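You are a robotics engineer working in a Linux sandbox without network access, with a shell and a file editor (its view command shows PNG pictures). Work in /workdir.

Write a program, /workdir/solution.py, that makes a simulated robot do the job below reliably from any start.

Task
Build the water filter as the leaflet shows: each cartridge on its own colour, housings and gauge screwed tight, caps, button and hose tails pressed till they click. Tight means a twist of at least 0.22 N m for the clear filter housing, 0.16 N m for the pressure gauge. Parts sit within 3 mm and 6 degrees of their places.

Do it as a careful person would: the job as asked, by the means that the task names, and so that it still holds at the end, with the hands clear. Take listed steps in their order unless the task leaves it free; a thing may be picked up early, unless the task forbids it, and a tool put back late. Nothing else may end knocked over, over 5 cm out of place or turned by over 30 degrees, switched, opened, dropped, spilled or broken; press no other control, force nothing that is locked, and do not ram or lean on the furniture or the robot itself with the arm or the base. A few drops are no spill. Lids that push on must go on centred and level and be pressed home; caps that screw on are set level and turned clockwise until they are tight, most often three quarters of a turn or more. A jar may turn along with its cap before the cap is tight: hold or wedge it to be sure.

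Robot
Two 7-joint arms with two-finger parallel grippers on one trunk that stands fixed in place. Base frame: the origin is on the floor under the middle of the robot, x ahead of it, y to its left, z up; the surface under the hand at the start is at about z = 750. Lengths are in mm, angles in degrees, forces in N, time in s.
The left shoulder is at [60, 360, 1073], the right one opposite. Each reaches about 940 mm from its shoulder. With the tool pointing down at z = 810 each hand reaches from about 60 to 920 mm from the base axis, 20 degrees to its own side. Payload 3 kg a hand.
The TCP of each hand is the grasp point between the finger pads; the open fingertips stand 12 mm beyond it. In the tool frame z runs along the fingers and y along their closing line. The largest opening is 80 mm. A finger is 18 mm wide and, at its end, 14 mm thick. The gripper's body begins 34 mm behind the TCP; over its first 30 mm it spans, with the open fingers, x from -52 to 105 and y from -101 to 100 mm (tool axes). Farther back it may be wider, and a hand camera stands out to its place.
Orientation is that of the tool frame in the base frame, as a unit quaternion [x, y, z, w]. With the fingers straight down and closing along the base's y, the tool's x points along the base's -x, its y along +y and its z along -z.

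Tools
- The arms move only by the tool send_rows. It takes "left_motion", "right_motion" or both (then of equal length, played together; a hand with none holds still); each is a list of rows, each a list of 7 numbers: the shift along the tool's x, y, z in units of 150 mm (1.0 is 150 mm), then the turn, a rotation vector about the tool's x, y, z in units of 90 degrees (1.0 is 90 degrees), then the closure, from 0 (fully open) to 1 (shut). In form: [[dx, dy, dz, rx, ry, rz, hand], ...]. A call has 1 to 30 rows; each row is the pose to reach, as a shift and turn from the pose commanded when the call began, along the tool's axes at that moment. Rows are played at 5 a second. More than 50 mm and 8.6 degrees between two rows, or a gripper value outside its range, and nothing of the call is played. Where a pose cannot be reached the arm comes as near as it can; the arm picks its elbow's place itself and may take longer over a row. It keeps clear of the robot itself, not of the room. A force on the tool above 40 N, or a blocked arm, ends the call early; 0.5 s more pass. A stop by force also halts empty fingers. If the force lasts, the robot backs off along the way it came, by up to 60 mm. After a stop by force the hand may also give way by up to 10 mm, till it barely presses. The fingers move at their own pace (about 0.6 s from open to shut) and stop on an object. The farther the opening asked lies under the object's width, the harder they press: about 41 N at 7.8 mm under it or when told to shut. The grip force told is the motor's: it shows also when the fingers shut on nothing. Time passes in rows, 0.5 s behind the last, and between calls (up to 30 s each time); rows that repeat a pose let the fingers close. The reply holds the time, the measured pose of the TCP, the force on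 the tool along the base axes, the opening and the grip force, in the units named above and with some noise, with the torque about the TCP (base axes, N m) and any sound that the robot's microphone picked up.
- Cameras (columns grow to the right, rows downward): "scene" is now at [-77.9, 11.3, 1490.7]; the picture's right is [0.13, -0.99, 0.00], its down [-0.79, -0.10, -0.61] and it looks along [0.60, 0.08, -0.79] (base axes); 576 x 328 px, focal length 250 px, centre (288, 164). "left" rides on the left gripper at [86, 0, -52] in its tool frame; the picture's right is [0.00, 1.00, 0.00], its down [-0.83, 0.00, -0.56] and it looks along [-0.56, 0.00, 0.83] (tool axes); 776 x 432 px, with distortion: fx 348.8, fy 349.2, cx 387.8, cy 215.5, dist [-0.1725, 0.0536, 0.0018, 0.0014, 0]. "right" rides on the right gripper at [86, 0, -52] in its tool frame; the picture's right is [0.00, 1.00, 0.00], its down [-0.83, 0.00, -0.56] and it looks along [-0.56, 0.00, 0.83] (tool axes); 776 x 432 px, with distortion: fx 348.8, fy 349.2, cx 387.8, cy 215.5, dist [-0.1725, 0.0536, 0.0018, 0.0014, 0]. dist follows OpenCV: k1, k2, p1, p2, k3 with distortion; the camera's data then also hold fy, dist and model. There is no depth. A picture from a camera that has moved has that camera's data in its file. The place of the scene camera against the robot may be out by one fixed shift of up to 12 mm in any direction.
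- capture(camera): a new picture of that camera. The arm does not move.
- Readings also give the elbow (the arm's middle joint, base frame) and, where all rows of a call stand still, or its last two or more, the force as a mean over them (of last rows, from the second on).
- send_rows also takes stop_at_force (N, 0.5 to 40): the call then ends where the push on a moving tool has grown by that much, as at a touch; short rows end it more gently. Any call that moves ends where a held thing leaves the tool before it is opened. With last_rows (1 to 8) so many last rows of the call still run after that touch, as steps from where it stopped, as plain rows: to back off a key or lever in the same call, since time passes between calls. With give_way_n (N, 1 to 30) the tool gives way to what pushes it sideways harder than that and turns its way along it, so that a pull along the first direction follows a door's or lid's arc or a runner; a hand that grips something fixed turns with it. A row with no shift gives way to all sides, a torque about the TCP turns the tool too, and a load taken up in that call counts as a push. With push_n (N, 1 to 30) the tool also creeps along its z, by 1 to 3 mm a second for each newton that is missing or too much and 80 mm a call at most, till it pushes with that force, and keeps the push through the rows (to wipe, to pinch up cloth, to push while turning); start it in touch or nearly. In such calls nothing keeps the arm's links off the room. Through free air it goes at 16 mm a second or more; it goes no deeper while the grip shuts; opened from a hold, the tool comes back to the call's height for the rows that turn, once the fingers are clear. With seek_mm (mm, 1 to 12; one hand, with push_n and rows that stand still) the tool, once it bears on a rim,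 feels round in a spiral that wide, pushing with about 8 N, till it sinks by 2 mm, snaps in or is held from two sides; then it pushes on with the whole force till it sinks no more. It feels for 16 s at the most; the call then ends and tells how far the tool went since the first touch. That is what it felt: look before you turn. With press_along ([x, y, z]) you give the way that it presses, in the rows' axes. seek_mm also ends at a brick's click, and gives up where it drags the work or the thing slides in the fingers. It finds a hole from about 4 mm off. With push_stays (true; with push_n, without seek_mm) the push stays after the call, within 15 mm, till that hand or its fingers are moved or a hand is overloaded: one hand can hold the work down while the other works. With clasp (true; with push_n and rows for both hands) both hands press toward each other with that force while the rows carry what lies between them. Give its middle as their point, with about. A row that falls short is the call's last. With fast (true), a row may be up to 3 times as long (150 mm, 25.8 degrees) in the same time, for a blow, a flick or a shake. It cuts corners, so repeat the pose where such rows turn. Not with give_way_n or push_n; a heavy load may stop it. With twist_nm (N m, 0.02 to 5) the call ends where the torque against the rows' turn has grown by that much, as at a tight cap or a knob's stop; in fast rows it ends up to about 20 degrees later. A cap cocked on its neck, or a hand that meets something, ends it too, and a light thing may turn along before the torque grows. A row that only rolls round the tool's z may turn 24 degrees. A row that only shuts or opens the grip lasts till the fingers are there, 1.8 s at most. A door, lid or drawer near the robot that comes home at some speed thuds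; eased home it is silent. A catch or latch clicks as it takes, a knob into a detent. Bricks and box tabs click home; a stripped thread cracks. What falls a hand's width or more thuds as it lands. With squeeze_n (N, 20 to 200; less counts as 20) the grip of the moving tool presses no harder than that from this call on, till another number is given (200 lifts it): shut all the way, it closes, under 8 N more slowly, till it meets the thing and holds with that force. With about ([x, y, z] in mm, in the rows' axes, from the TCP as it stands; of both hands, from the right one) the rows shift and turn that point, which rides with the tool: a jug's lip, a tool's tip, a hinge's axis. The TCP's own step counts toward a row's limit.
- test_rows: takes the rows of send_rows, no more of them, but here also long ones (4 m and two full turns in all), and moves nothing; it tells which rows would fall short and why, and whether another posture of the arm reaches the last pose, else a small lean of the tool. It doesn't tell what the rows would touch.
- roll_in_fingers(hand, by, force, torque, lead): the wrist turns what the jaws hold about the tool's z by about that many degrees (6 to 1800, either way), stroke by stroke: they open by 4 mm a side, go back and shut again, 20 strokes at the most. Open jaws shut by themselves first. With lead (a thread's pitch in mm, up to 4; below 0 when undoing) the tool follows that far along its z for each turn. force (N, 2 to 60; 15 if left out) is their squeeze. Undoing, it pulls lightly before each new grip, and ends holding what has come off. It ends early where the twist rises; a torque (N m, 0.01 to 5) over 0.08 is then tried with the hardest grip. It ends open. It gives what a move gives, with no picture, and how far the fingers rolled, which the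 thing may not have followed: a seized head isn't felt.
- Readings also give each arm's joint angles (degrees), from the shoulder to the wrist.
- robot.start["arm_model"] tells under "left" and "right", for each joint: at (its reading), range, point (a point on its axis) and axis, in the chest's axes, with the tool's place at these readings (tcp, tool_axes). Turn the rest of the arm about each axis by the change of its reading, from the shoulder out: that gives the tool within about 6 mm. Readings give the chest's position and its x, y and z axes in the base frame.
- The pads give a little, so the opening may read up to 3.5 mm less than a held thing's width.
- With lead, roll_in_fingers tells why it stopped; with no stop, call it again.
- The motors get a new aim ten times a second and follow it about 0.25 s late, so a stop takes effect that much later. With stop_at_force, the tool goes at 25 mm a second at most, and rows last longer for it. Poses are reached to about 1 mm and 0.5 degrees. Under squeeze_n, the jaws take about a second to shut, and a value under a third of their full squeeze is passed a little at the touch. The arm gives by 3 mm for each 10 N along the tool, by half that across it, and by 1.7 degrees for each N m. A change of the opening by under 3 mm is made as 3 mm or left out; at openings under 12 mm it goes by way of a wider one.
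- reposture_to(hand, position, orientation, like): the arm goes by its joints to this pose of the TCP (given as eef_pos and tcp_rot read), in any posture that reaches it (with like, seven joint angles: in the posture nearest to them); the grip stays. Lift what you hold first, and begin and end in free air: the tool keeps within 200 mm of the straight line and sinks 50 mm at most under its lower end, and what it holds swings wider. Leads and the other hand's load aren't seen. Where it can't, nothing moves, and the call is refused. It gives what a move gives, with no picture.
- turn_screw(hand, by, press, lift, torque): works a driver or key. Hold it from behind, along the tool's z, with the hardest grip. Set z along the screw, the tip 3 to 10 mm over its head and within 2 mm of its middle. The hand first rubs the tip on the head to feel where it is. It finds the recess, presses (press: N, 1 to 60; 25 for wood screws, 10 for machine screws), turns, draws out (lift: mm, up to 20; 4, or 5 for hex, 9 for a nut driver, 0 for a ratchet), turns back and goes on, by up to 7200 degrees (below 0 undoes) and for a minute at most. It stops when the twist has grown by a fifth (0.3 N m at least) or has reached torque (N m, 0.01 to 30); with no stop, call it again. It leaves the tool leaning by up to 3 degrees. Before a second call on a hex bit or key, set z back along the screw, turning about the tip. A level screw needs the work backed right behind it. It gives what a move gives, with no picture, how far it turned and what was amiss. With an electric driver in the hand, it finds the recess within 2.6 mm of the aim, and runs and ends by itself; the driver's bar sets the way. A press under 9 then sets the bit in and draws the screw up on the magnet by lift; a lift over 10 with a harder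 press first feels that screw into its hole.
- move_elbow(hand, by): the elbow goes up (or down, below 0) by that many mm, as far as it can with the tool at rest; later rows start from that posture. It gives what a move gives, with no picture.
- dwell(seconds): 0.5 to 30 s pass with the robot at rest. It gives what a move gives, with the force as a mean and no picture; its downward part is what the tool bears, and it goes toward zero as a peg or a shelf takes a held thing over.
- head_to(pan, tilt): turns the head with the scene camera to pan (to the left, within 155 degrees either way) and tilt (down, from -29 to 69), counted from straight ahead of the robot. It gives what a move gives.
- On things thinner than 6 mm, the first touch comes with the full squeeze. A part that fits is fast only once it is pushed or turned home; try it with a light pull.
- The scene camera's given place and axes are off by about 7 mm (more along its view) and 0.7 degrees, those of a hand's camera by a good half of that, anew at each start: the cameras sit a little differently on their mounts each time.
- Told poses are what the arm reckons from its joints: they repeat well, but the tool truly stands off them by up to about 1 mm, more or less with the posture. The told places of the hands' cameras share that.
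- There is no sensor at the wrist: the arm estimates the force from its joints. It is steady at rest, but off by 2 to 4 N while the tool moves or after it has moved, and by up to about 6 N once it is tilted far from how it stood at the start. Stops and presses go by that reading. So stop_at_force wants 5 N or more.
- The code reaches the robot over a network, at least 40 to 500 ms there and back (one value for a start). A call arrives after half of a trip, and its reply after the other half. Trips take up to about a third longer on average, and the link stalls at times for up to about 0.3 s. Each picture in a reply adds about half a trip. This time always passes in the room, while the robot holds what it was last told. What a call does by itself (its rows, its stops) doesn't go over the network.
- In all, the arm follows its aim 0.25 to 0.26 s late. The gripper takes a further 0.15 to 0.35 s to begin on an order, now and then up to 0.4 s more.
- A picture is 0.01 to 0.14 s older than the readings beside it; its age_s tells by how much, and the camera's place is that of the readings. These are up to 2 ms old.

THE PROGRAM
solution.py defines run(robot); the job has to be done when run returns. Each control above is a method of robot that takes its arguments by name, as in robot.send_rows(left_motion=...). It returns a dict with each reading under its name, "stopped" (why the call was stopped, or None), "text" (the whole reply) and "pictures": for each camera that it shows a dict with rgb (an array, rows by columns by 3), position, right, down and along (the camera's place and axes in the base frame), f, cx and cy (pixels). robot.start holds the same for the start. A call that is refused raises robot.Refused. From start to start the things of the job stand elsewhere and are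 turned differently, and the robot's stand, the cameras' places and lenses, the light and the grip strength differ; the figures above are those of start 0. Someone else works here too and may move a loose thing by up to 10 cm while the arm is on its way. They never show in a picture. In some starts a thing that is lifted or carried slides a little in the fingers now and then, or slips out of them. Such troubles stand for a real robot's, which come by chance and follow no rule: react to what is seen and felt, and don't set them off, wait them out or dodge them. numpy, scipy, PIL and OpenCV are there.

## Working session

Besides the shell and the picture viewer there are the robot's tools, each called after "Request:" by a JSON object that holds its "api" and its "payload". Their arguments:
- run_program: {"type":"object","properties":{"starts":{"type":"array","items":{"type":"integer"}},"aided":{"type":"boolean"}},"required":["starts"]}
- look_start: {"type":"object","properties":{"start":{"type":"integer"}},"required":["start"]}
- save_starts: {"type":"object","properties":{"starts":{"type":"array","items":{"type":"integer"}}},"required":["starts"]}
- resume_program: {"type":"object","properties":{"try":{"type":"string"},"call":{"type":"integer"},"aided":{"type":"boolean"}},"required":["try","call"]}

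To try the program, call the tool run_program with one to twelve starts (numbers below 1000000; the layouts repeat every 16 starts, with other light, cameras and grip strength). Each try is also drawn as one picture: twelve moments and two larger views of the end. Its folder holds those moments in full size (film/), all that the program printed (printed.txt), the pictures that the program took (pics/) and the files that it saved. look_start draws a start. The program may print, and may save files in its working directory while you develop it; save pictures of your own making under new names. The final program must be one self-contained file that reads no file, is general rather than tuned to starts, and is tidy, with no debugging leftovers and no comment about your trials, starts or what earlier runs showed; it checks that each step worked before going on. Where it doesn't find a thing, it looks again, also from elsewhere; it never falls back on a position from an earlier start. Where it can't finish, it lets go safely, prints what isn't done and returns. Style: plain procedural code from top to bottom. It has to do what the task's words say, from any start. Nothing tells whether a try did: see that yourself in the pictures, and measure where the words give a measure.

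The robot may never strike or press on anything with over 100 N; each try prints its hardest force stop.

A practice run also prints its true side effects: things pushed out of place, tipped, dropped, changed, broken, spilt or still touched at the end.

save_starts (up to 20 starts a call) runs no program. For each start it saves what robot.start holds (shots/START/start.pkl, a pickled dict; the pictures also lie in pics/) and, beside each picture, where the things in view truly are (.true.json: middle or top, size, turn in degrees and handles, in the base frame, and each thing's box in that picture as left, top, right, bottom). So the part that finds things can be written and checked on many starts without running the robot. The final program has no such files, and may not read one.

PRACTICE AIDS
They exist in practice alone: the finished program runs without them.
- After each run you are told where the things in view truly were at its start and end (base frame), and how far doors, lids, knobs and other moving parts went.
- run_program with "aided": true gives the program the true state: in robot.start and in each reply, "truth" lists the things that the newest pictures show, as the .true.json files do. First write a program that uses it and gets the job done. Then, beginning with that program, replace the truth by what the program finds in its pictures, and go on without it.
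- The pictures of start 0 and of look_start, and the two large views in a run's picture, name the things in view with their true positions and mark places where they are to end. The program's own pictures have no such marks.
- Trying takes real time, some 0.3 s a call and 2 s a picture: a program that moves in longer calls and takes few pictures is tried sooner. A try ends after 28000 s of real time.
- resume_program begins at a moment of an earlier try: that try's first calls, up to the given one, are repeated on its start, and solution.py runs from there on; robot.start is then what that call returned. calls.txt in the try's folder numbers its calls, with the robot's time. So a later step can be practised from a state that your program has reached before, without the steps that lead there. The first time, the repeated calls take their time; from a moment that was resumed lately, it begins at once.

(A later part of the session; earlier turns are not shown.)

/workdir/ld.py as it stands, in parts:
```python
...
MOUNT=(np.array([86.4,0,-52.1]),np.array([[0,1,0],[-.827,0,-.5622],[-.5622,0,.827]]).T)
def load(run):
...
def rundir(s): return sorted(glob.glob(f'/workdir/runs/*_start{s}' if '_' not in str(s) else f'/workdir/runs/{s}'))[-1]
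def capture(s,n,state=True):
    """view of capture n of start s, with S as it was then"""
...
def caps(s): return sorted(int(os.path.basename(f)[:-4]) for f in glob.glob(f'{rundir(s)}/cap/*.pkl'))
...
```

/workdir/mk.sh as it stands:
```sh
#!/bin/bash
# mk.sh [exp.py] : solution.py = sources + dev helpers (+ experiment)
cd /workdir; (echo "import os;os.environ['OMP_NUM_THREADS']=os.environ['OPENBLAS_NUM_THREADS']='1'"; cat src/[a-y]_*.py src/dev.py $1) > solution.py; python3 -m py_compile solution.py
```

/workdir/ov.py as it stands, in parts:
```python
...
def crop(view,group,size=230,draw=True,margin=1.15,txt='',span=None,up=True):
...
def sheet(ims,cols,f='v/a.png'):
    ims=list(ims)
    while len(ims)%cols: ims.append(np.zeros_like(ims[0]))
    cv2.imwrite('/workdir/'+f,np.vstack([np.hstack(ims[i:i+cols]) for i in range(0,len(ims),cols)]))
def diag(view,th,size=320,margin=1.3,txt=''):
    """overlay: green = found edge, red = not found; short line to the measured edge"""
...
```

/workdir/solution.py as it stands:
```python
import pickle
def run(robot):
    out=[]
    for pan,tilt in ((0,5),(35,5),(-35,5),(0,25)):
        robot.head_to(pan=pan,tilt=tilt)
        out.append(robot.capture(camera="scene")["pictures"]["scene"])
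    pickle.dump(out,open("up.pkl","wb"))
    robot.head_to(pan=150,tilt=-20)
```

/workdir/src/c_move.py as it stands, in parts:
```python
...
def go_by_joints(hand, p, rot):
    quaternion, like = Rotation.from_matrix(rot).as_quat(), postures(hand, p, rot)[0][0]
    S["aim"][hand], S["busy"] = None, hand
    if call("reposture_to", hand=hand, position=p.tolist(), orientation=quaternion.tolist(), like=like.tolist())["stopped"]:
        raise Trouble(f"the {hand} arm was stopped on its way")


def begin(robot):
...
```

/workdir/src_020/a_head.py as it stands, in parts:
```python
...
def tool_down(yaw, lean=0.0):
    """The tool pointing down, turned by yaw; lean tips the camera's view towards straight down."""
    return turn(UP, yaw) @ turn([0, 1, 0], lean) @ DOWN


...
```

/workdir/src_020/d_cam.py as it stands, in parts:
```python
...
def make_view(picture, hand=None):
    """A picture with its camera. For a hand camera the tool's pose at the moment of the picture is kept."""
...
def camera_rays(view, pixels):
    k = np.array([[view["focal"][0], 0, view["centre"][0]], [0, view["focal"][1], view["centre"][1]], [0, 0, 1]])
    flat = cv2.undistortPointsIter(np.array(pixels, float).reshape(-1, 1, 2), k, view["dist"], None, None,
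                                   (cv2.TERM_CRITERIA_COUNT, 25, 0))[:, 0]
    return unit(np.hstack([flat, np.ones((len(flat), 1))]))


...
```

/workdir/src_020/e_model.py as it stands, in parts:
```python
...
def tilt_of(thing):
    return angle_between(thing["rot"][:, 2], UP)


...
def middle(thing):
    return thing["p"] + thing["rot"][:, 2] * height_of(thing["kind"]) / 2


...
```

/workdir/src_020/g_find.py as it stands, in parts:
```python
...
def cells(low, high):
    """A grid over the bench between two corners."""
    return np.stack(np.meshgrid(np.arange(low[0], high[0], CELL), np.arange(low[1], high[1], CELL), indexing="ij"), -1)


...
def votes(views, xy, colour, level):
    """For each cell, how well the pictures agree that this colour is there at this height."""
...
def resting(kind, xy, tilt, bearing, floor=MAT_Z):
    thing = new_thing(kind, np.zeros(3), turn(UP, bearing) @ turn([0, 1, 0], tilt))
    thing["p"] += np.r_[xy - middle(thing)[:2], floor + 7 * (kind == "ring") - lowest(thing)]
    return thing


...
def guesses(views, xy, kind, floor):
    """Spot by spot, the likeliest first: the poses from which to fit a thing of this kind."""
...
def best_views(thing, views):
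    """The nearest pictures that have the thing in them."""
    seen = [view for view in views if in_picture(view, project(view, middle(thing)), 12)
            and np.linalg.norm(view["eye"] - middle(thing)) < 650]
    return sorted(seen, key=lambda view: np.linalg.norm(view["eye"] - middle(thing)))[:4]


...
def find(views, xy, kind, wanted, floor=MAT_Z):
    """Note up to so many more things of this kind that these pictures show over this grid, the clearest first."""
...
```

View /workdir/v/a.png

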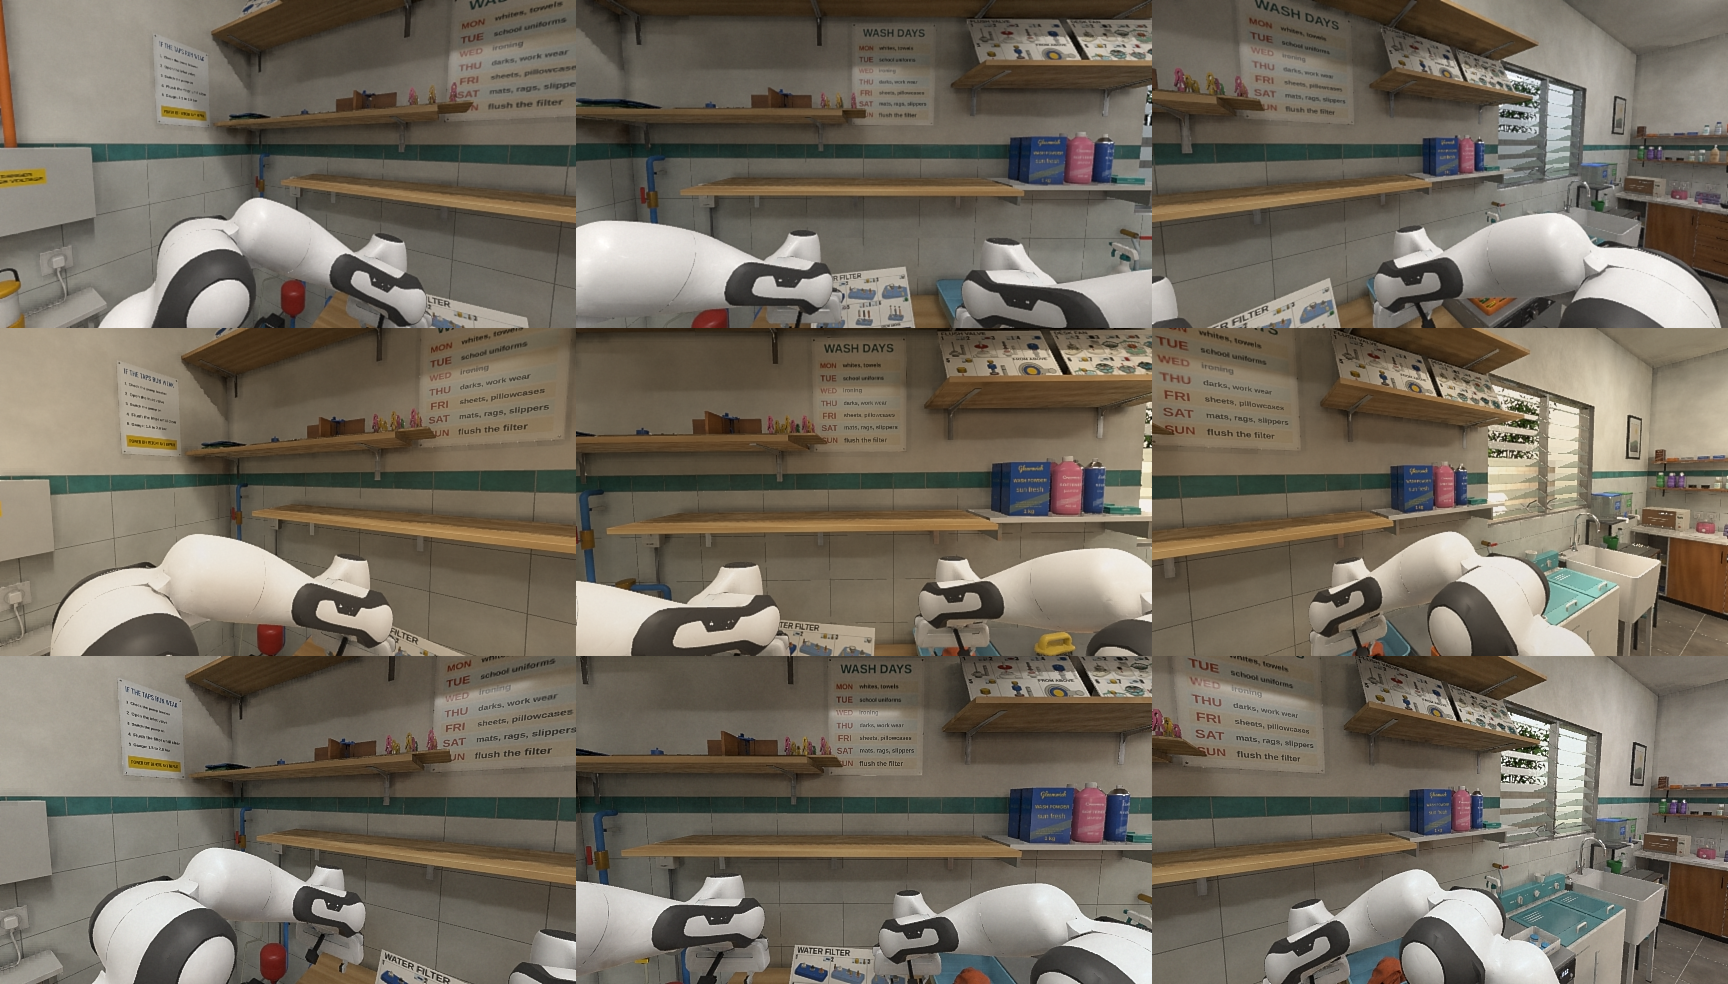

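```bash
cd /workdir && python3 - <<'E'
import json,glob
for n in range(16):
    out={}
    for f in glob.glob(f'shots/{n}/pics/*.true.json'):
        d=json.load(open(f)); d=d if isinstance(d,list) else d.get('things') or list(d.values())[0]
        for t in d:
            for k in ('basin','leaflet','board','filter base','brush','pump'):
                if k in t['name']: out[k]=(t.get('centre') or t.get('middle'),t.get('yaw'))
    print(n,out)
E
cat > e6.py <<'E'
def run(robot):
    begin(robot)
    out=[]
    for p,pitch in (((330,380,1150),-125),((330,380,1400),-100),((450,380,1300),-110)):
        try:
            go_by_joints("left",np.array(p,float),tool_down(0,pitch+55))
            out.append(robot.capture(camera="left")["pictures"]["left"])
        except Trouble as e: print(e)
    robot.head_to(pan=0,tilt=10)
    out.append(robot.capture(camera="scene")["pictures"]["scene"])
    pickle.dump(out,open("up.pkl","wb"))
    robot.head_to(pan=150,tilt=-20)
    go_by_joints("left",np.array((330,380,1400.)),tool_down(0,-70))
E
python3 - <<'E'
from ld import *
for l in (-70,-45,-55,0,20): print(l, tool_down(0,l)@MOUNT[1][:,2], tool_down(0,l)[:,2], (tool_down(180,-l)@MOUNT[1][:,2]))
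E
```

```text
0 {'filter base': ([564.0, 43.0, 790.0], 95.0)}
1 {'filter base': ([698.0, 3.0, 789.0], 87.0)}
2 {'filter base': ([525.0, 12.0, 790.0], -91.0)}
3 {'filter base': ([528.0, 74.0, 790.0], -91.0)}
4 {'filter base': ([530.0, 110.0, 790.0], -90.0)}
5 {'filter base': ([481.0, 51.0, 790.0], -78.0)}
6 {'filter base': ([680.0, 60.0, 790.0], -90.0)}
7 {'filter base': ([530.0, 10.0, 790.0], -90.0)}
8 {'filter base': ([525.0, 36.0, 790.0], -104.0), 'board': ([490.0, 60.0, 761.0], -90.0)}
9 {'filter base': ([530.0, 110.0, 790.0], -90.0)}
10 {'filter base': ([656.0, 37.0, 790.0], -92.0)}
11 {'filter base': ([581.0, -100.0, 790.0], 91.0)}
12 {'filter base': ([537.0, 19.0, 790.0], -89.0)}
13 {'filter base': ([499.0, -47.0, 790.0], -73.0)}
14 {'filter base': ([480.0, 60.0, 790.0], -90.0)}
15 {'filter base': ([528.0, -99.0, 790.0], -1.0)}
-70 [0.97 0.   0.25] [ 0.94  0.   -0.34] [ 0.58 -0.   -0.81]
-45 [ 0.98  0.   -0.19] [ 0.71  0.   -0.71] [ 0.19 -0.   -0.98]
-55 [ 1.    0.   -0.01] [ 0.82  0.   -0.57] [ 0.35 -0.   -0.93]
0 [ 0.56  0.   -0.83] [ 0.  0. -1.] [-0.56  0.   -0.83]
20 [ 0.25  0.   -0.97] [-0.34  0.   -0.94] [-0.81  0.   -0.58]
```

```bash
cd /workdir && cat > e6.py <<'E'
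def run(robot):
    begin(robot)
    out=[]
    for p,lean in (((480,380,1150),-70),((480,380,1420),-45),((480,380,1300),-60)):
        try:
            go_by_joints("left",np.array(p,float),tool_down(0,lean))
            out.append(robot.capture(camera="left")["pictures"]["left"])
        except Trouble as e: print(e)
    robot.head_to(pan=0,tilt=10)
    out.append(robot.capture(camera="scene")["pictures"]["scene"])
    pickle.dump(out,open("up.pkl","wb"))
    robot.head_to(pan=150,tilt=-20)
E
./mk.sh e6.py
```

```text
(no output)
```

Request:
{"api": "run_program", "payload": {"starts": [191,177,181,166], "aided": true}}

```text
start 191: the program ran to its end; ended at 12 s after 9 calls; force stops 0; side effects: none; picture: runs/023_start191/film.png
truly, at the start (base frame, mm): blue filter base middle [528.0, -99.0, 790.0], turned -1.0 degrees; red sealing ring middle [392.0, -388.0, 772.0], turned -90.0 degrees; white sediment cartridge middle [349.0, 15.0, 810.0], turned 104.0 degrees; red sealing ring middle [484.0, -388.0, 772.0], turned -90.0 degrees; black carbon cartridge middle [553.0, 160.0, 810.0], turned 22.0 degrees; red sealing ring middle [576.0, -389.0, 772.0], turned -90.0 degrees; orange resin cartridge middle [527.0, 255.0, 810.0], turned -168.0 degrees; brass hose tail middle [425.0, 214.0, 766.0], turned -18.0 degrees; brass hose tail middle [409.0, 88.0, 766.0], turned -65.0 degrees; yellow air vent button middle [526.0, -269.0, 766.0], turned 68.0 degrees; pressure gauge middle [345.0, 191.0, 772.0], turned -115.0 degrees; green end cap middle [373.0, -222.0, 764.0], turned -168.0 degrees; green end cap middle [484.0, -244.0, 764.0], turned -171.0 degrees; green end cap middle [654.0, -385.0, 757.0], turned 56.0 degrees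; clear filter housing middle [356.0, 266.0, 784.0], turned -60.0 degrees; clear filter housing middle [453.0, 275.0, 833.0], turned -179.0 degrees
truly, at the end (base frame, mm): blue filter base middle [528.0, -99.0, 790.0], turned -1.0 degrees; red sealing ring middle [392.0, -388.0, 772.0], turned -90.0 degrees; white sediment cartridge middle [349.0, 15.0, 810.0], turned 104.0 degrees; red sealing ring middle [484.0, -388.0, 772.0], turned -90.0 degrees; black carbon cartridge middle [553.0, 160.0, 810.0], turned 22.0 degrees; red sealing ring middle [576.0, -389.0, 772.0], turned -90.0 degrees; brass hose tail middle [409.0, 88.0, 766.0], turned -65.0 degrees; yellow air vent button middle [526.0, -269.0, 766.0], turned 68.0 degrees; green end cap middle [373.0, -222.0, 764.0], turned -168.0 degrees; green end cap middle [484.0, -244.0, 764.0], turned -171.0 degrees; green end cap middle [654.0, -385.0, 757.0], turned 56.0 degrees; filter parts board middle [487.0, -78.0, 761.0], turned -90.0 degrees

start 177: the program ran to its end; ended at 12 s after 9 calls; force stops 0; side effects: none; picture: runs/023_start177/film.png
truly, at the start (base frame, mm): blue filter base middle [698.0, 3.0, 789.0], turned 87.0 degrees; red sealing ring middle [486.0, -343.0, 772.0], turned -91.0 degrees; white sediment cartridge middle [571.0, 193.0, 810.0], turned -9.0 degrees; red sealing ring middle [578.0, -345.0, 772.0], turned -91.0 degrees; black carbon cartridge middle [701.0, 192.0, 810.0], turned 42.0 degrees; red sealing ring middle [670.0, -347.0, 772.0], turned -91.0 degrees; orange resin cartridge middle [449.0, 211.0, 810.0], turned 144.0 degrees; brass hose tail middle [580.0, 72.0, 766.0], turned 59.0 degrees; brass hose tail middle [503.0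, 10.0, 766.0], turned 149.0 degrees; yellow air vent button middle [519.0, -194.0, 766.0], turned -16.0 degrees; pressure gauge middle [506.0, -74.0, 772.0], turned 164.0 degrees; green end cap middle [436.0, 78.0, 763.0], turned 64.0 degrees; green end cap middle [587.0, -209.0, 764.0], turned 21.0 degrees; green end cap middle [692.0, -191.0, 764.0], turned -113.0 degrees; clear filter housing middle [469.0, 345.0, 783.0], turned -10.0 degrees; clear filter housing middle [583.0, 326.0, 784.0], turned 104.0 degrees
truly, at the end (base frame, mm): blue filter base middle [698.0, 3.0, 789.0], turned 87.0 degrees; red sealing ring middle [486.0, -343.0, 772.0], turned -91.0 degrees; white sediment cartridge middle [571.0, 193.0, 810.0], turned -9.0 degrees; red sealing ring middle [578.0, -345.0, 772.0], turned -91.0 degrees; black carbon cartridge middle [701.0, 192.0, 810.0], turned 42.0 degrees; red sealing ring middle [670.0, -347.0, 772.0], turned -91.0 degrees; orange resin cartridge middle [449.0, 211.0, 810.0], turned 144.0 degrees; brass hose tail middle [580.0, 72.0, 766.0], turned 59.0 degrees; brass hose tail middle [503.0, 10.0, 766.0], turned 149.0 degrees; yellow air vent button middle [519.0, -194.0, 766.0], turned -16.0 degrees; pressure gauge middle [506.0, -74.0, 772.0], turned 164.0 degrees; green end cap middle [436.0, 78.0, 763.0], turned 64.0 degrees; green end cap middle [587.0, -209.0, 764.0], turned 21.0 degrees; green end cap middle [692.0, -191.0, 764.0], turned -113.0 degrees; clear filter housing middle [686.0, 319.0, 784.0], turned 171.0 degrees; filter parts board middle [584.0, -35.0, 761.0], turned -91.0 degrees

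start 181: the program ran to its end; ended at 14 s after 9 calls; force stops 0; side effects: none; picture: runs/023_start181/film.png
truly, at the start (base frame, mm): blue filter base middle [481.0, 51.0, 790.0], turned -78.0 degrees; red sealing ring middle [353.0, -289.0, 772.0], turned -90.0 degrees; white sediment cartridge middle [450.0, 255.0, 810.0], turned 104.0 degrees; red sealing ring middle [445.0, -290.0, 772.0], turned -90.0 degrees; black carbon cartridge middle [565.0, 258.0, 810.0], turned -7.0 degrees; red sealing ring middle [537.0, -291.0, 772.0], turned -90.0 degrees; orange resin cartridge middle [398.0, 268.0, 810.0], turned -13.0 degrees; brass hose tail middle [330.0, 189.0, 766.0], turned -82.0 degrees; brass hose tail middle [333.0, 117.0, 766.0], turned -98.0 degrees; yellow air vent button middle [330.0, -6.0, 766.0], turned 113.0 degrees; pressure gauge middle [379.0, -152.0, 772.0], turned 86.0 degrees; green end cap middle [329.0, -134.0, 764.0], turned -172.0 degrees; green end cap middle [467.0, -149.0, 764.0], turned 166.0 degrees; green end cap middle [597.0, -200.0, 762.0], turned 164.0 degrees; clear filter housing middle [322.0, 340.0, 784.0], turned 12.0 degrees; clear filter housing middle [431.0, 402.0, 783.0], turned 39.0 degrees
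truly, at the end (base frame, mm): blue filter base middle [481.0, 51.0, 790.0], turned -78.0 degrees; red sealing ring middle [537.0, -291.0, 772.0], turned -90.0 degrees; green end cap middle [597.0, -200.0, 762.0], turned 164.0 degrees; water filter leaflet middle [743.0, 59.0, 883.0], turned -95.0 degrees; filter parts board middle [447.0, 20.0, 761.0], turned -90.0 degrees

start 166: the program ran to its end; ended at 13 s after 9 calls; force stops 0; side effects: none; picture: runs/023_start166/film.png
truly, at the start (base frame, mm): blue filter base middle [680.0, 60.0, 790.0], turned -90.0 degrees; red sealing ring middle [548.0, -250.0, 772.0], turned -90.0 degrees; white sediment cartridge middle [565.0, 217.0, 810.0], turned 163.0 degrees; red sealing ring middle [640.0, -250.0, 772.0], turned -90.0 degrees; black carbon cartridge middle [803.0, 290.0, 803.0], turned -12.0 degrees; red sealing ring middle [732.0, -250.0, 772.0], turned -90.0 degrees; orange resin cartridge middle [558.0, 305.0, 810.0], turned -145.0 degrees; brass hose tail middle [605.0, -141.0, 766.0], turned -17.0 degrees; brass hose tail middle [512.0, 203.0, 766.0], turned -18.0 degrees; yellow air vent button middle [485.0, -118.0, 762.0], turned 35.0 degrees; pressure gauge middle [532.0, 52.0, 772.0], turned 72.0 degrees; green end cap middle [552.0, -8.0, 764.0], turned -151.0 degrees; green end cap middle [572.0, -85.0, 764.0], turned 38.0 degrees; green end cap middle [716.0, -118.0, 764.0], turned -79.0 degrees; clear filter housing middle [641.0, 265.0, 833.0], turned -173.0 degrees; clear filter housing middle [536.0, 133.0, 785.0], turned -55.0 degrees
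truly, at the end (base frame, mm): blue filter base middle [680.0, 60.0, 790.0], turned -90.0 degrees; red sealing ring middle [548.0, -250.0, 772.0], turned -90.0 degrees; white sediment cartridge middle [565.0, 217.0, 810.0], turned 163.0 degrees; red sealing ring middle [640.0, -250.0, 772.0], turned -90.0 degrees; black carbon cartridge middle [803.0, 290.0, 803.0], turned -12.0 degrees; red sealing ring middle [732.0, -250.0, 772.0], turned -90.0 degrees; brass hose tail middle [605.0, -141.0, 766.0], turned -17.0 degrees; brass hose tail middle [512.0, 203.0, 766.0], turned -18.0 degrees; yellow air vent button middle [485.0, -118.0, 762.0], turned 35.0 degrees; pressure gauge middle [532.0, 52.0, 772.0], turned 72.0 degrees; green end cap middle [552.0, -8.0, 764.0], turned -151.0 degrees; green end cap middle [572.0, -85.0, 764.0], turned 38.0 degrees; green end cap middle [716.0, -118.0, 764.0], turned -79.0 degrees; clear filter housing middle [641.0, 265.0, 833.0], turned -173.0 degrees; clear filter housing middle [536.0, 133.0, 785.0], turned -55.0 degrees; clear filter housing middle [853.0, 370.0, 777.0], turned -49.0 degrees
```

```bash
cd /workdir && cat > t30.py <<'E'
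from ld import *
rows=[]
for s in (191,177,181,166):
    P=pickle.load(open(f'runs/023_start{s}/up.pkl','rb'))
    S.update(fix={},mount={})
    V=[make_view(p) for p in P]
    sift=cv2.SIFT_create(3000,contrastThreshold=.01)
    print(s,[v['eye'].round() for v in V])
    rows.append(np.hstack([cv2.resize(v['rgb'][...,::-1],(582,324)) for v in V[:3]]))
cv2.imwrite('v/a.png',np.vstack(rows))
E
python3 t30.py
```

```text
191 [array([ 401.,  380., 1087.]), array([ 381.,  380., 1396.]), array([ 391.,  380., 1251.]), array([ -51.,    0., 1569.])]
177 [array([ 401.,  380., 1087.]), array([ 381.,  380., 1396.]), array([ 391.,  380., 1252.]), array([ -51.,   -0., 1568.])]
181 [array([ 401.,  380., 1087.]), array([ 382.,  380., 1396.]), array([ 391.,  380., 1252.]), array([ -51.,    0., 1568.])]
166 [array([ 400.,  381., 1087.]), array([ 382.,  381., 1396.]), array([ 391.,  381., 1252.]), array([ -51.,   -0., 1568.])]
```

View /workdir/v/a.png

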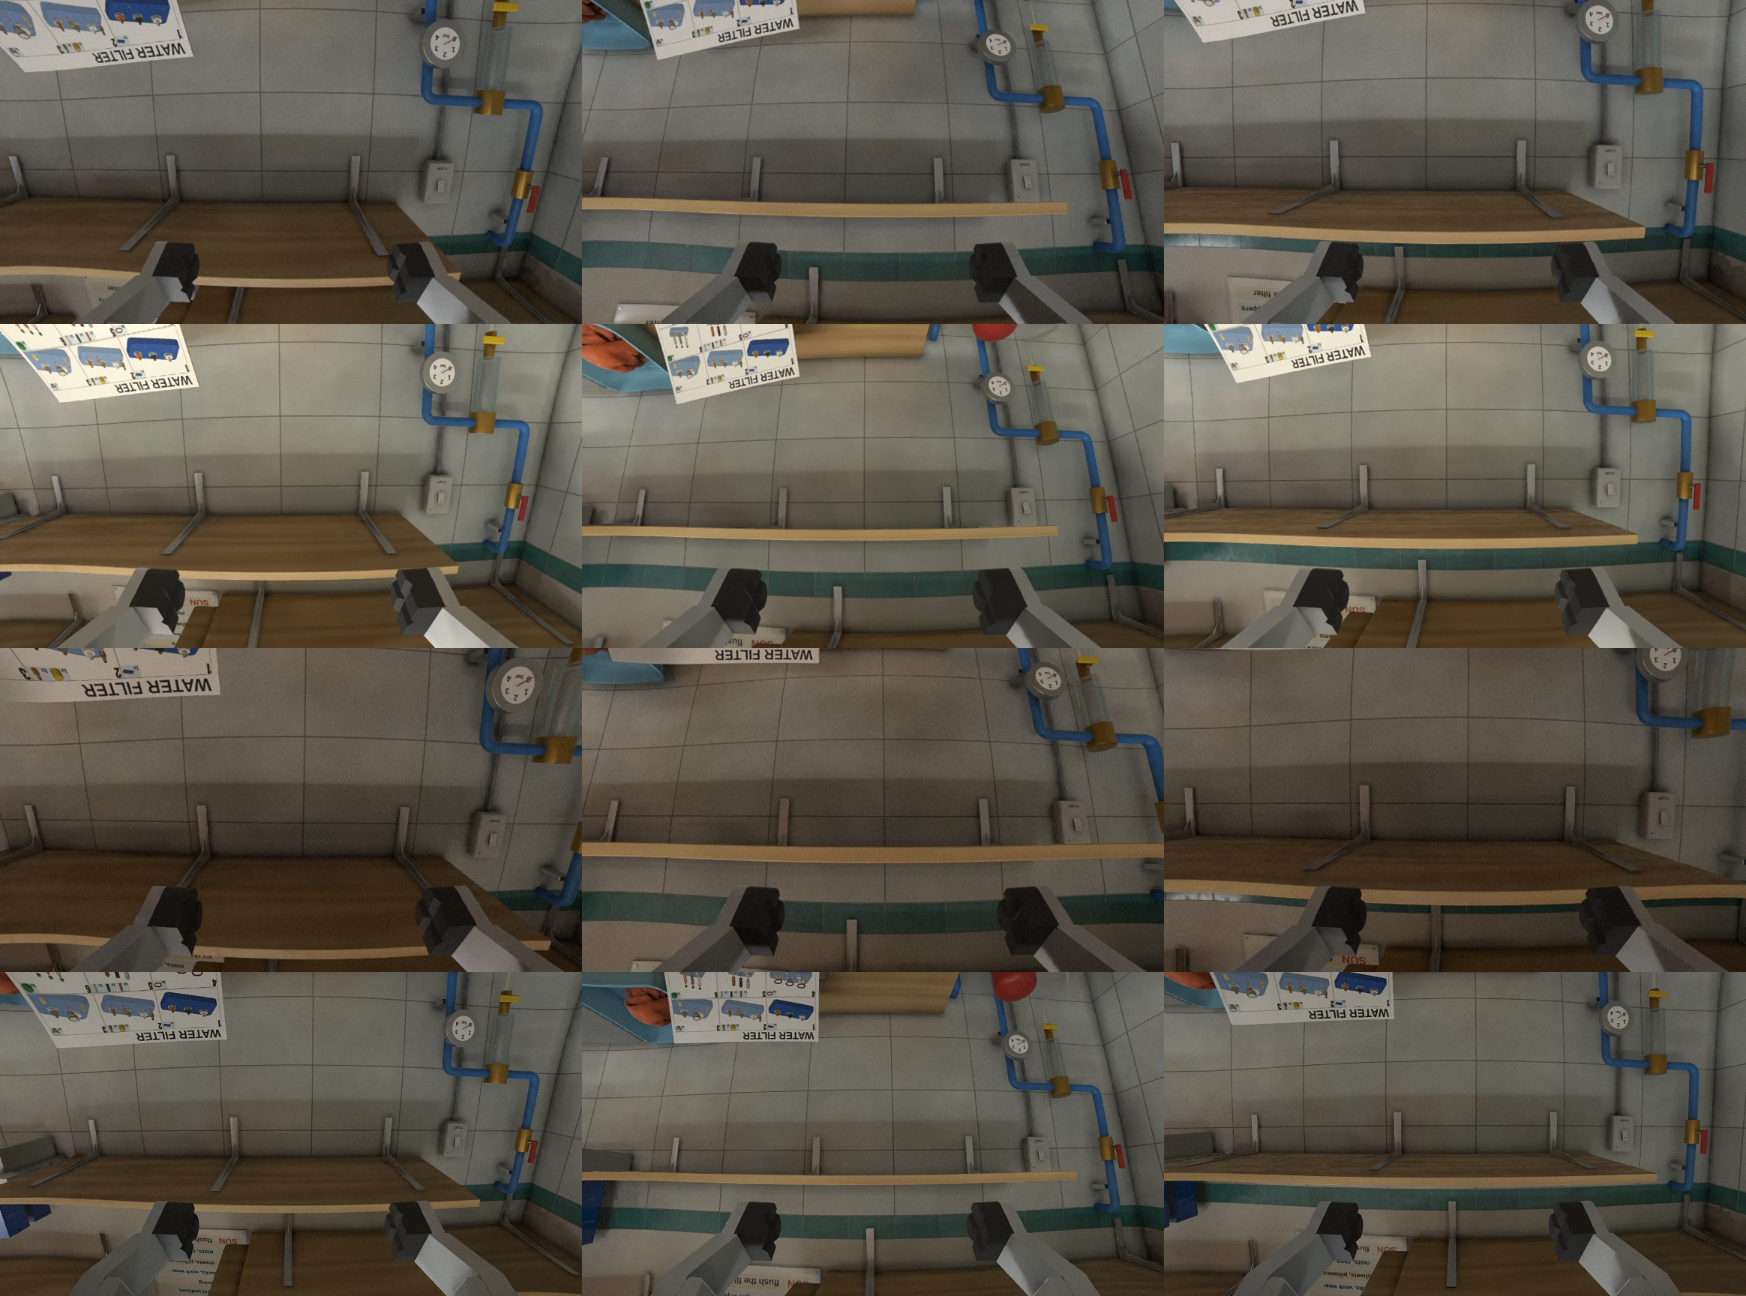

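```bash
cd /workdir && cat > t30.py <<'E'
from ld import *
for s in (191,177,181,166):
    P=pickle.load(open(f'runs/023_start{s}/up.pkl','rb'))
    S.update(fix={},mount={})
    V=[make_view(p) for p in P[:3]]
    rays=[]
    for v in V:
        col=v['smooth'][:,380:400].mean(1); w=col[:,0]-col[:,2]; w[:200]=0
        k=w.argmax(); a=k
        while w[a]>0.5*(w[k]+np.median(w[k-22:k-16])): a-=1
        b=k
        while w[b]>0.5*w[k] and b<431: b+=1
        rays.append([v['axes']@camera_rays(v,[[390,r]])[0] for r in (a+.5,b-.5)])
    for e in (0,1):
        A=sum(np.eye(3)-np.outer(r[e],r[e]) for r in rays); B=sum((np.eye(3)-np.outer(r[e],r[e]))@v['eye'] for r,v in zip(rays,V))
        print(s,np.linalg.solve(A,B).round())
    r=sorted(glob.glob(f'runs/02[01]_start{s}'))[-1]
    m=pickle.load(open(r+'/maps.pkl','rb')); b=BENCH[m['floor']==MAT_Z]; print('  board x',b[:,0].min(),b[:,0].max(),' table front', BENCH[m['room']>0][:,0].min())
    d=pickle.load(open(r+f'/cap/{sorted(int(x[:-4]) for x in os.listdir(r+"/cap"))[20]}.pkl','rb'));L=d['S']['leaflet'][0]
    print('  leaflet foot',(L[1]+L[2]@[L[3][0],(L[3][1]+L[4][1])/2,0]).round(),'top',(L[1]+L[2]@[L[4][0],(L[3][1]+L[4][1])/2,0]).round())
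E
python3 t30.py
```

```text
191 [ 767.  382. 1385.]
191 [ 692.  382. 1392.]
  board x 340.0 634.0  table front 325.0
  leaflet foot [729. -19. 750.] top [ 881.   10. 1019.]
177 [ 862.  383. 1384.]
177 [ 860.  383. 1404.]
  board x 433.0 733.0  table front 424.0
  leaflet foot [827. -41. 750.] top [ 978.   -7. 1018.]
181 [ 713.  383. 1380.]
181 [ 691.  383. 1397.]
  board x 301.0 592.0  table front 274.0
  leaflet foot [645.  74. 750.] top [ 800.   59. 1018.]
166 [ 916.  385. 1380.]
166 [ 916.  385. 1400.]
  board x 490.0 784.0  table front 472.0
  leaflet foot [845.  41. 750.] top [1001.   28. 1018.]
```

```bash
cd /workdir
cat ov.py; cat > t31.py <<'E'
# t31.py start.. : redo the first survey offline
from ld import *
def survey_views(s):
    log=open(rundir(s)+'/log.txt').read().split('STOCK')[0]
    ns=[int(l[1:].split()[0]) for l in log.split('\n') if 'capture' in l]
    capture(s,[n for n in caps(s) if n>ns[-1]][0]); keep=dict(S)
    V=[capture(s,n,False) for n in ns]
    T={}
    for v in V:
        for t in v['truth']: T[(t['name'],tuple(np.round(np.array(t['centre'])/8)))]=t
    return V,list(T.values())
NM={"base": "filter base", "ring": "sealing ring", "white": "white sed", "black": "black carbon", "orange": "orange resin", "tail": "hose tail", "button": "button", "gauge": "gauge", "cap": "end cap", "housing": "housing"}
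if __name__=='__main__':
    s=sys.argv[1];V,T=survey_views(s)
    S['things']=[t for t in S['things'] if t['kind']!='housing']
    find(V,BENCH,'housing',3)
    for t in S['tried']: print(middle(t).round(),round(tilt_of(t)),round(t['score'],2),round(t['evidence']),[v['n'] for v in best_views(t,V)])
    print([(t['centre'],t['yaw'],t.get('tilt')) for t in T if 'housing' in t['name']])
    t=max([t for t in S['tried'] if np.linalg.norm(middle(t)[:2]-[322,340])<60],key=lambda t:t['evidence'])
    sheet([crop(v,[t]) for v in best_views(t,V)],2)
E
python3 t31.py 021_start181
```

```text
# overlay helper: crops round things with the model's visible edges
def crop(view,group,size=230,draw=True,margin=1.15,txt='',span=None,up=True):
    th=group[0];c=middle(th);far=np.linalg.norm(c-view['eye'])
    r=span or (150 if th['kind']=='base' else np.hypot(height_of(th['kind'])/2,max(t[2] for t in SHAPES[th['kind']])))*margin
    # re-projected virtual pinhole camera looking straight at the thing
    z=unit(c-view['eye']); x=np.cross(z,UP) if abs(z[2])<.995 else view['axes'][:,0]; A=frame(z,x)
    g=(np.arange(size)-size/2+.5)/size*2*r; X,Y=np.meshgrid(g,g)
    P=c+X[...,None]*A[:,0]+Y[...,None]*A[:,1]
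    px=project(view,P).astype(np.float32)
    im=cv2.remap(view['rgb'],px,None,cv2.INTER_CUBIC)
    im=(255*(im/255.)**.75).astype(np.uint8)[...,::-1].copy()
    if draw:
        try:
            pts,nor,col,sh=outline(view,th,others(th,view))
            q=(pts-view['eye'])@A; uv=q[:,:2]/q[:,2:]*far/(2*r)*size+size/2-.5
            for u,k in zip(uv,sh): cv2.circle(im,(int(u[0]*16),int(u[1]*16)),12,(255,255,0) if k else (255,0,255),-1,cv2.LINE_AA,4)
        except Exception as e: print(e)
    cv2.putText(im,txt or f"{th['kind']} {far:.0f}",(2,11),0,.38,(0,255,255),1)
    return im
def sheet(ims,cols,f='v/a.png'):
    ims=list(ims)
    while len(ims)%cols: ims.append(np.zeros_like(ims[0]))
    cv2.imwrite('/workdir/'+f,np.vstack([np.hstack(ims[i:i+cols]) for i in range(0,len(ims),cols)]))
def diag(view,th,size=320,margin=1.3,txt=''):
    """overlay: green = found edge, red = not found; short line to the measured edge"""
    im=crop(view,[th],size,draw=False,margin=margin,txt=txt or f"{th['kind']} {th.get('score',0):.2f}/{th.get('evidence',0):.0f}")
    c=middle(th);far=np.linalg.norm(c-view['eye']);r=150 if th['kind']=='base' else np.hypot(height_of(th['kind'])/2,max(t[2] for t in SHAPES[th['kind']]))*margin
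    z=unit(c-view['eye']); x=np.cross(z,UP) if abs(z[2])<.995 else view['axes'][:,0]; A=frame(z,x)
    pts,nor,col,sh=outline(view,th,others(th,view))
    if not len(pts): return im
    out,scale,worth=measure(view,pts,nor,col,sh,2)
    def uv(P): q=(P-view['eye'])@A; return q[:,:2]/q[:,2:]*far/(2*r)*size+size/2-.5
    for a,b,w,k in zip(uv(pts),uv(pts+nor*out[:,None]),worth,sh):
        w=min(w*1.3,1);colr=(255*int(k),int(255*w),int(255*(1-w)))
        cv2.circle(im,(int(a[0]*16),int(a[1]*16)),22,colr,-1,cv2.LINE_AA,4);cv2.line(im,(int(a[0]*16),int(a[1]*16)),(int(b[0]*16),int(b[1]*16)),colr,1,cv2.LINE_AA,4)
    return im
[ 683. -622.  824.] 3 0.1 -55 [23, 35]
[274.  64. 830.] 5 0.05 -97 [14, 29, 31]
[317. 348. 771.] 89 0.21 -30 [8, 10, 16, 18]
[309. 349. 781.] 99 0.1 -84 [8, 10, 16, 18]
[274.  76. 831.] 4 0.05 -94 [14, 29, 31]
[321. 328. 785.] 82 0.17 -38 [8, 10, 16, 18]
[329. 328. 781.] 97 0.1 -70 [8, 10, 16, 18]
[536. 373. 786.] 90 0.28 -5 [16, 6, 8, 12]
[528. 378. 784.] 91 0.64 140 [16, 6, 8, 12]
[431. 401. 783.] 97 0.51 95 [16, 8, 12, 18]
[422. 398. 782.] 81 0.27 -15 [16, 8, 12, 18]
[ 431. -617.  827.] 2 0.06 -87 [35, 25, 23]
[536. 655. 831.] 2 0.03 -93 [18, 6, 8]
[ 686. -619.  825.] 7 0.08 -58 [23, 35]
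[630. 294. 831.] 5 0.05 -95 [16, 6, 12, 14]
[236. 348. 827.] 7 0.07 -103 [8, 10, 18, 16]
[([322.0, 340.0, 784.0], 12.0, 90), ([431.0, 402.0, 783.0], 39.0, 97)]
```

```bash
cd /workdir && cat > t32.py <<'E'
from t31 import *
V,T=survey_views('021_start181')
for b in (12,192):
    t=resting('housing',np.array([322.,340]),90,b)
    fit(t,best_views(t,V),(8,8,5,15,15,15),reaches=(9,7,5,3,2));print(b,middle(t),t['score'],t['evidence'])
    if b==12 or t['evidence']>best['evidence']: best=t
sheet([crop(v,[best],size=400,draw=d,margin=1.6) for d in (False,True) for v in best_views(best,V)],4)
E
python3 t32.py
```

```text
12 [317.4  339.15 781.2 ] 0.05906360975174004 -97.20350319974875
192 [321.23 345.37 779.18] 0.03761189543950034 -102.30778664925134
```

View /workdir/v/a.png

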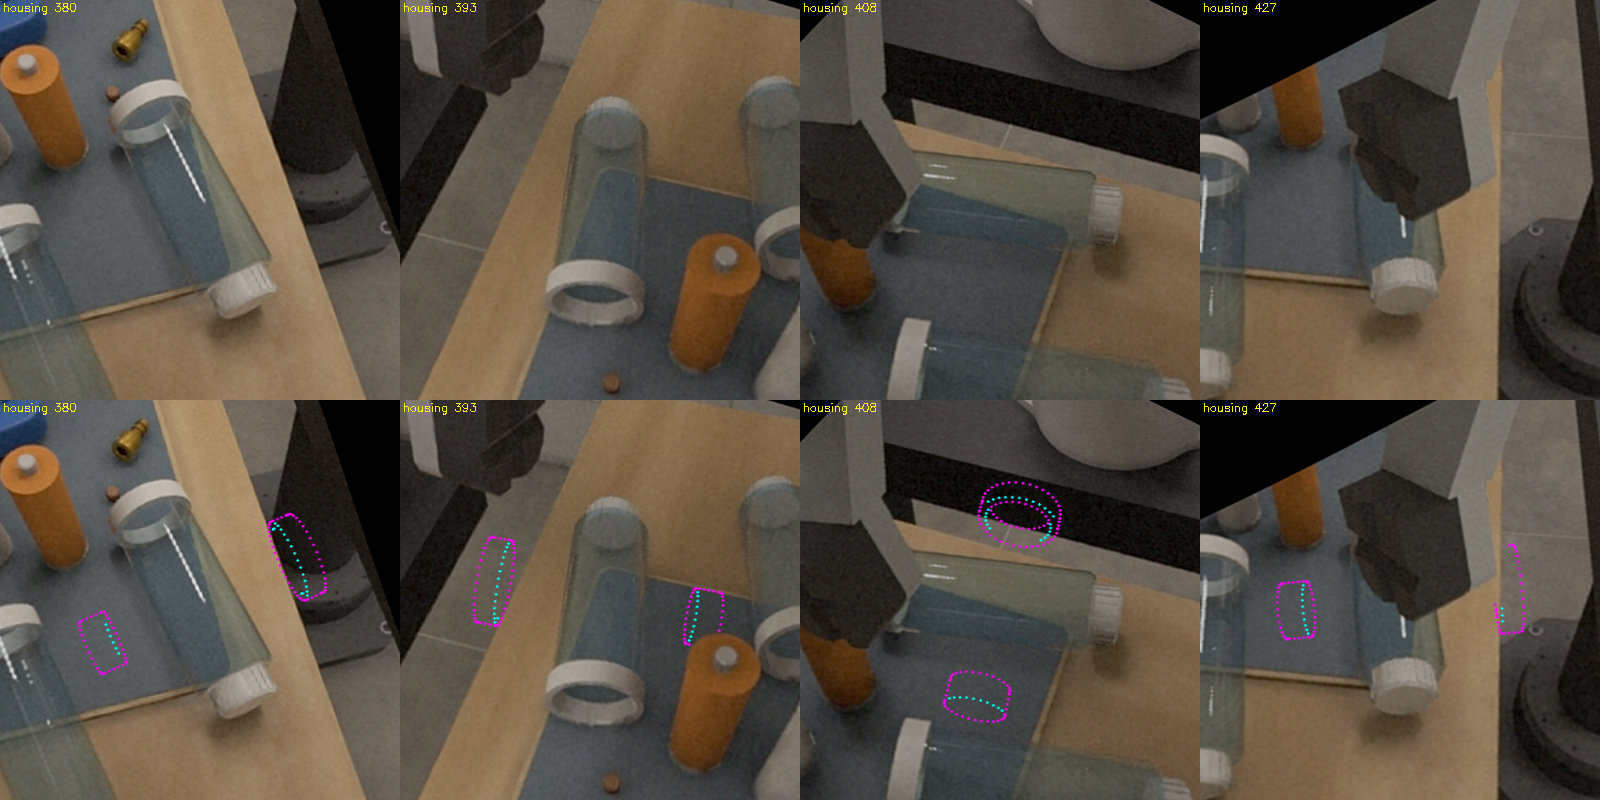

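```bash
cd /workdir && cat > t32.py <<'E'
from t31 import *
V,T=survey_views('021_start181')
print(S['gain'])
S['things']=[t for t in S['things'] if t['kind']!='housing']
for _,st in zip(range(6),guesses(V,BENCH,'housing',MAT_Z)):
    print([(middle(t).round().tolist(),round(np.degrees(np.arctan2(*t['rot'][1::-1,2]))),round(tilt_of(t))) for t in st])
best=None
for b in (90,100,80):
    t=resting('housing',np.array([322.,340]),90,b)
    fit(t,best_views(t,V),(8,8,5,15,15,15),reaches=(9,7,5,3,2));print(b,middle(t),t['rot'][:,2],t['score'],t['evidence'])
    if not best or t['evidence']>best['evidence']: best=t
ims=[diag(v,best,size=400) for v in best_views(best,V)]
xy=cells((235,200),(635,600))
for c,l in (('pale',783),('clear',783),('pale',771),('clear',771)):
    m=votes(V,xy,c,l);ims.append(cv2.cvtColor(cv2.resize((np.clip(m,0,1)*255).astype(np.uint8),(400,400),interpolation=0),cv2.COLOR_GRAY2BGR))
sheet(ims,4)
E
python3 t32.py
```

```text
{'right': array([1.16, 1.2 , 1.28]), 'left': array([1.38, 1.45, 1.57])}
[([676.0, -620.0, 832.0], 0, 0)]
[([271.0, 64.0, 832.0], 0, 0)]
[([316.0, 352.0, 785.0], 102, 90), ([313.0, 352.0, 785.0], -78, 90)]
[([271.0, 73.0, 832.0], 0, 0)]
[([322.0, 325.0, 785.0], 102, 90), ([328.0, 328.0, 785.0], -78, 90)]
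[([532.0, 370.0, 785.0], -114, 90), ([526.0, 373.0, 785.0], 66, 90)]
90 [320.77 338.5  784.33] [-0.19  0.98 -0.01] 0.4026031818627986 38.75787859748577
100 [320.79 338.5  784.32] [-0.19  0.98 -0.01] 0.40085944391453776 38.623272680451265
80 [323.75 339.17 784.13] [-0.09  1.   -0.02] 0.22074518816955144 -19.040154878279317
```

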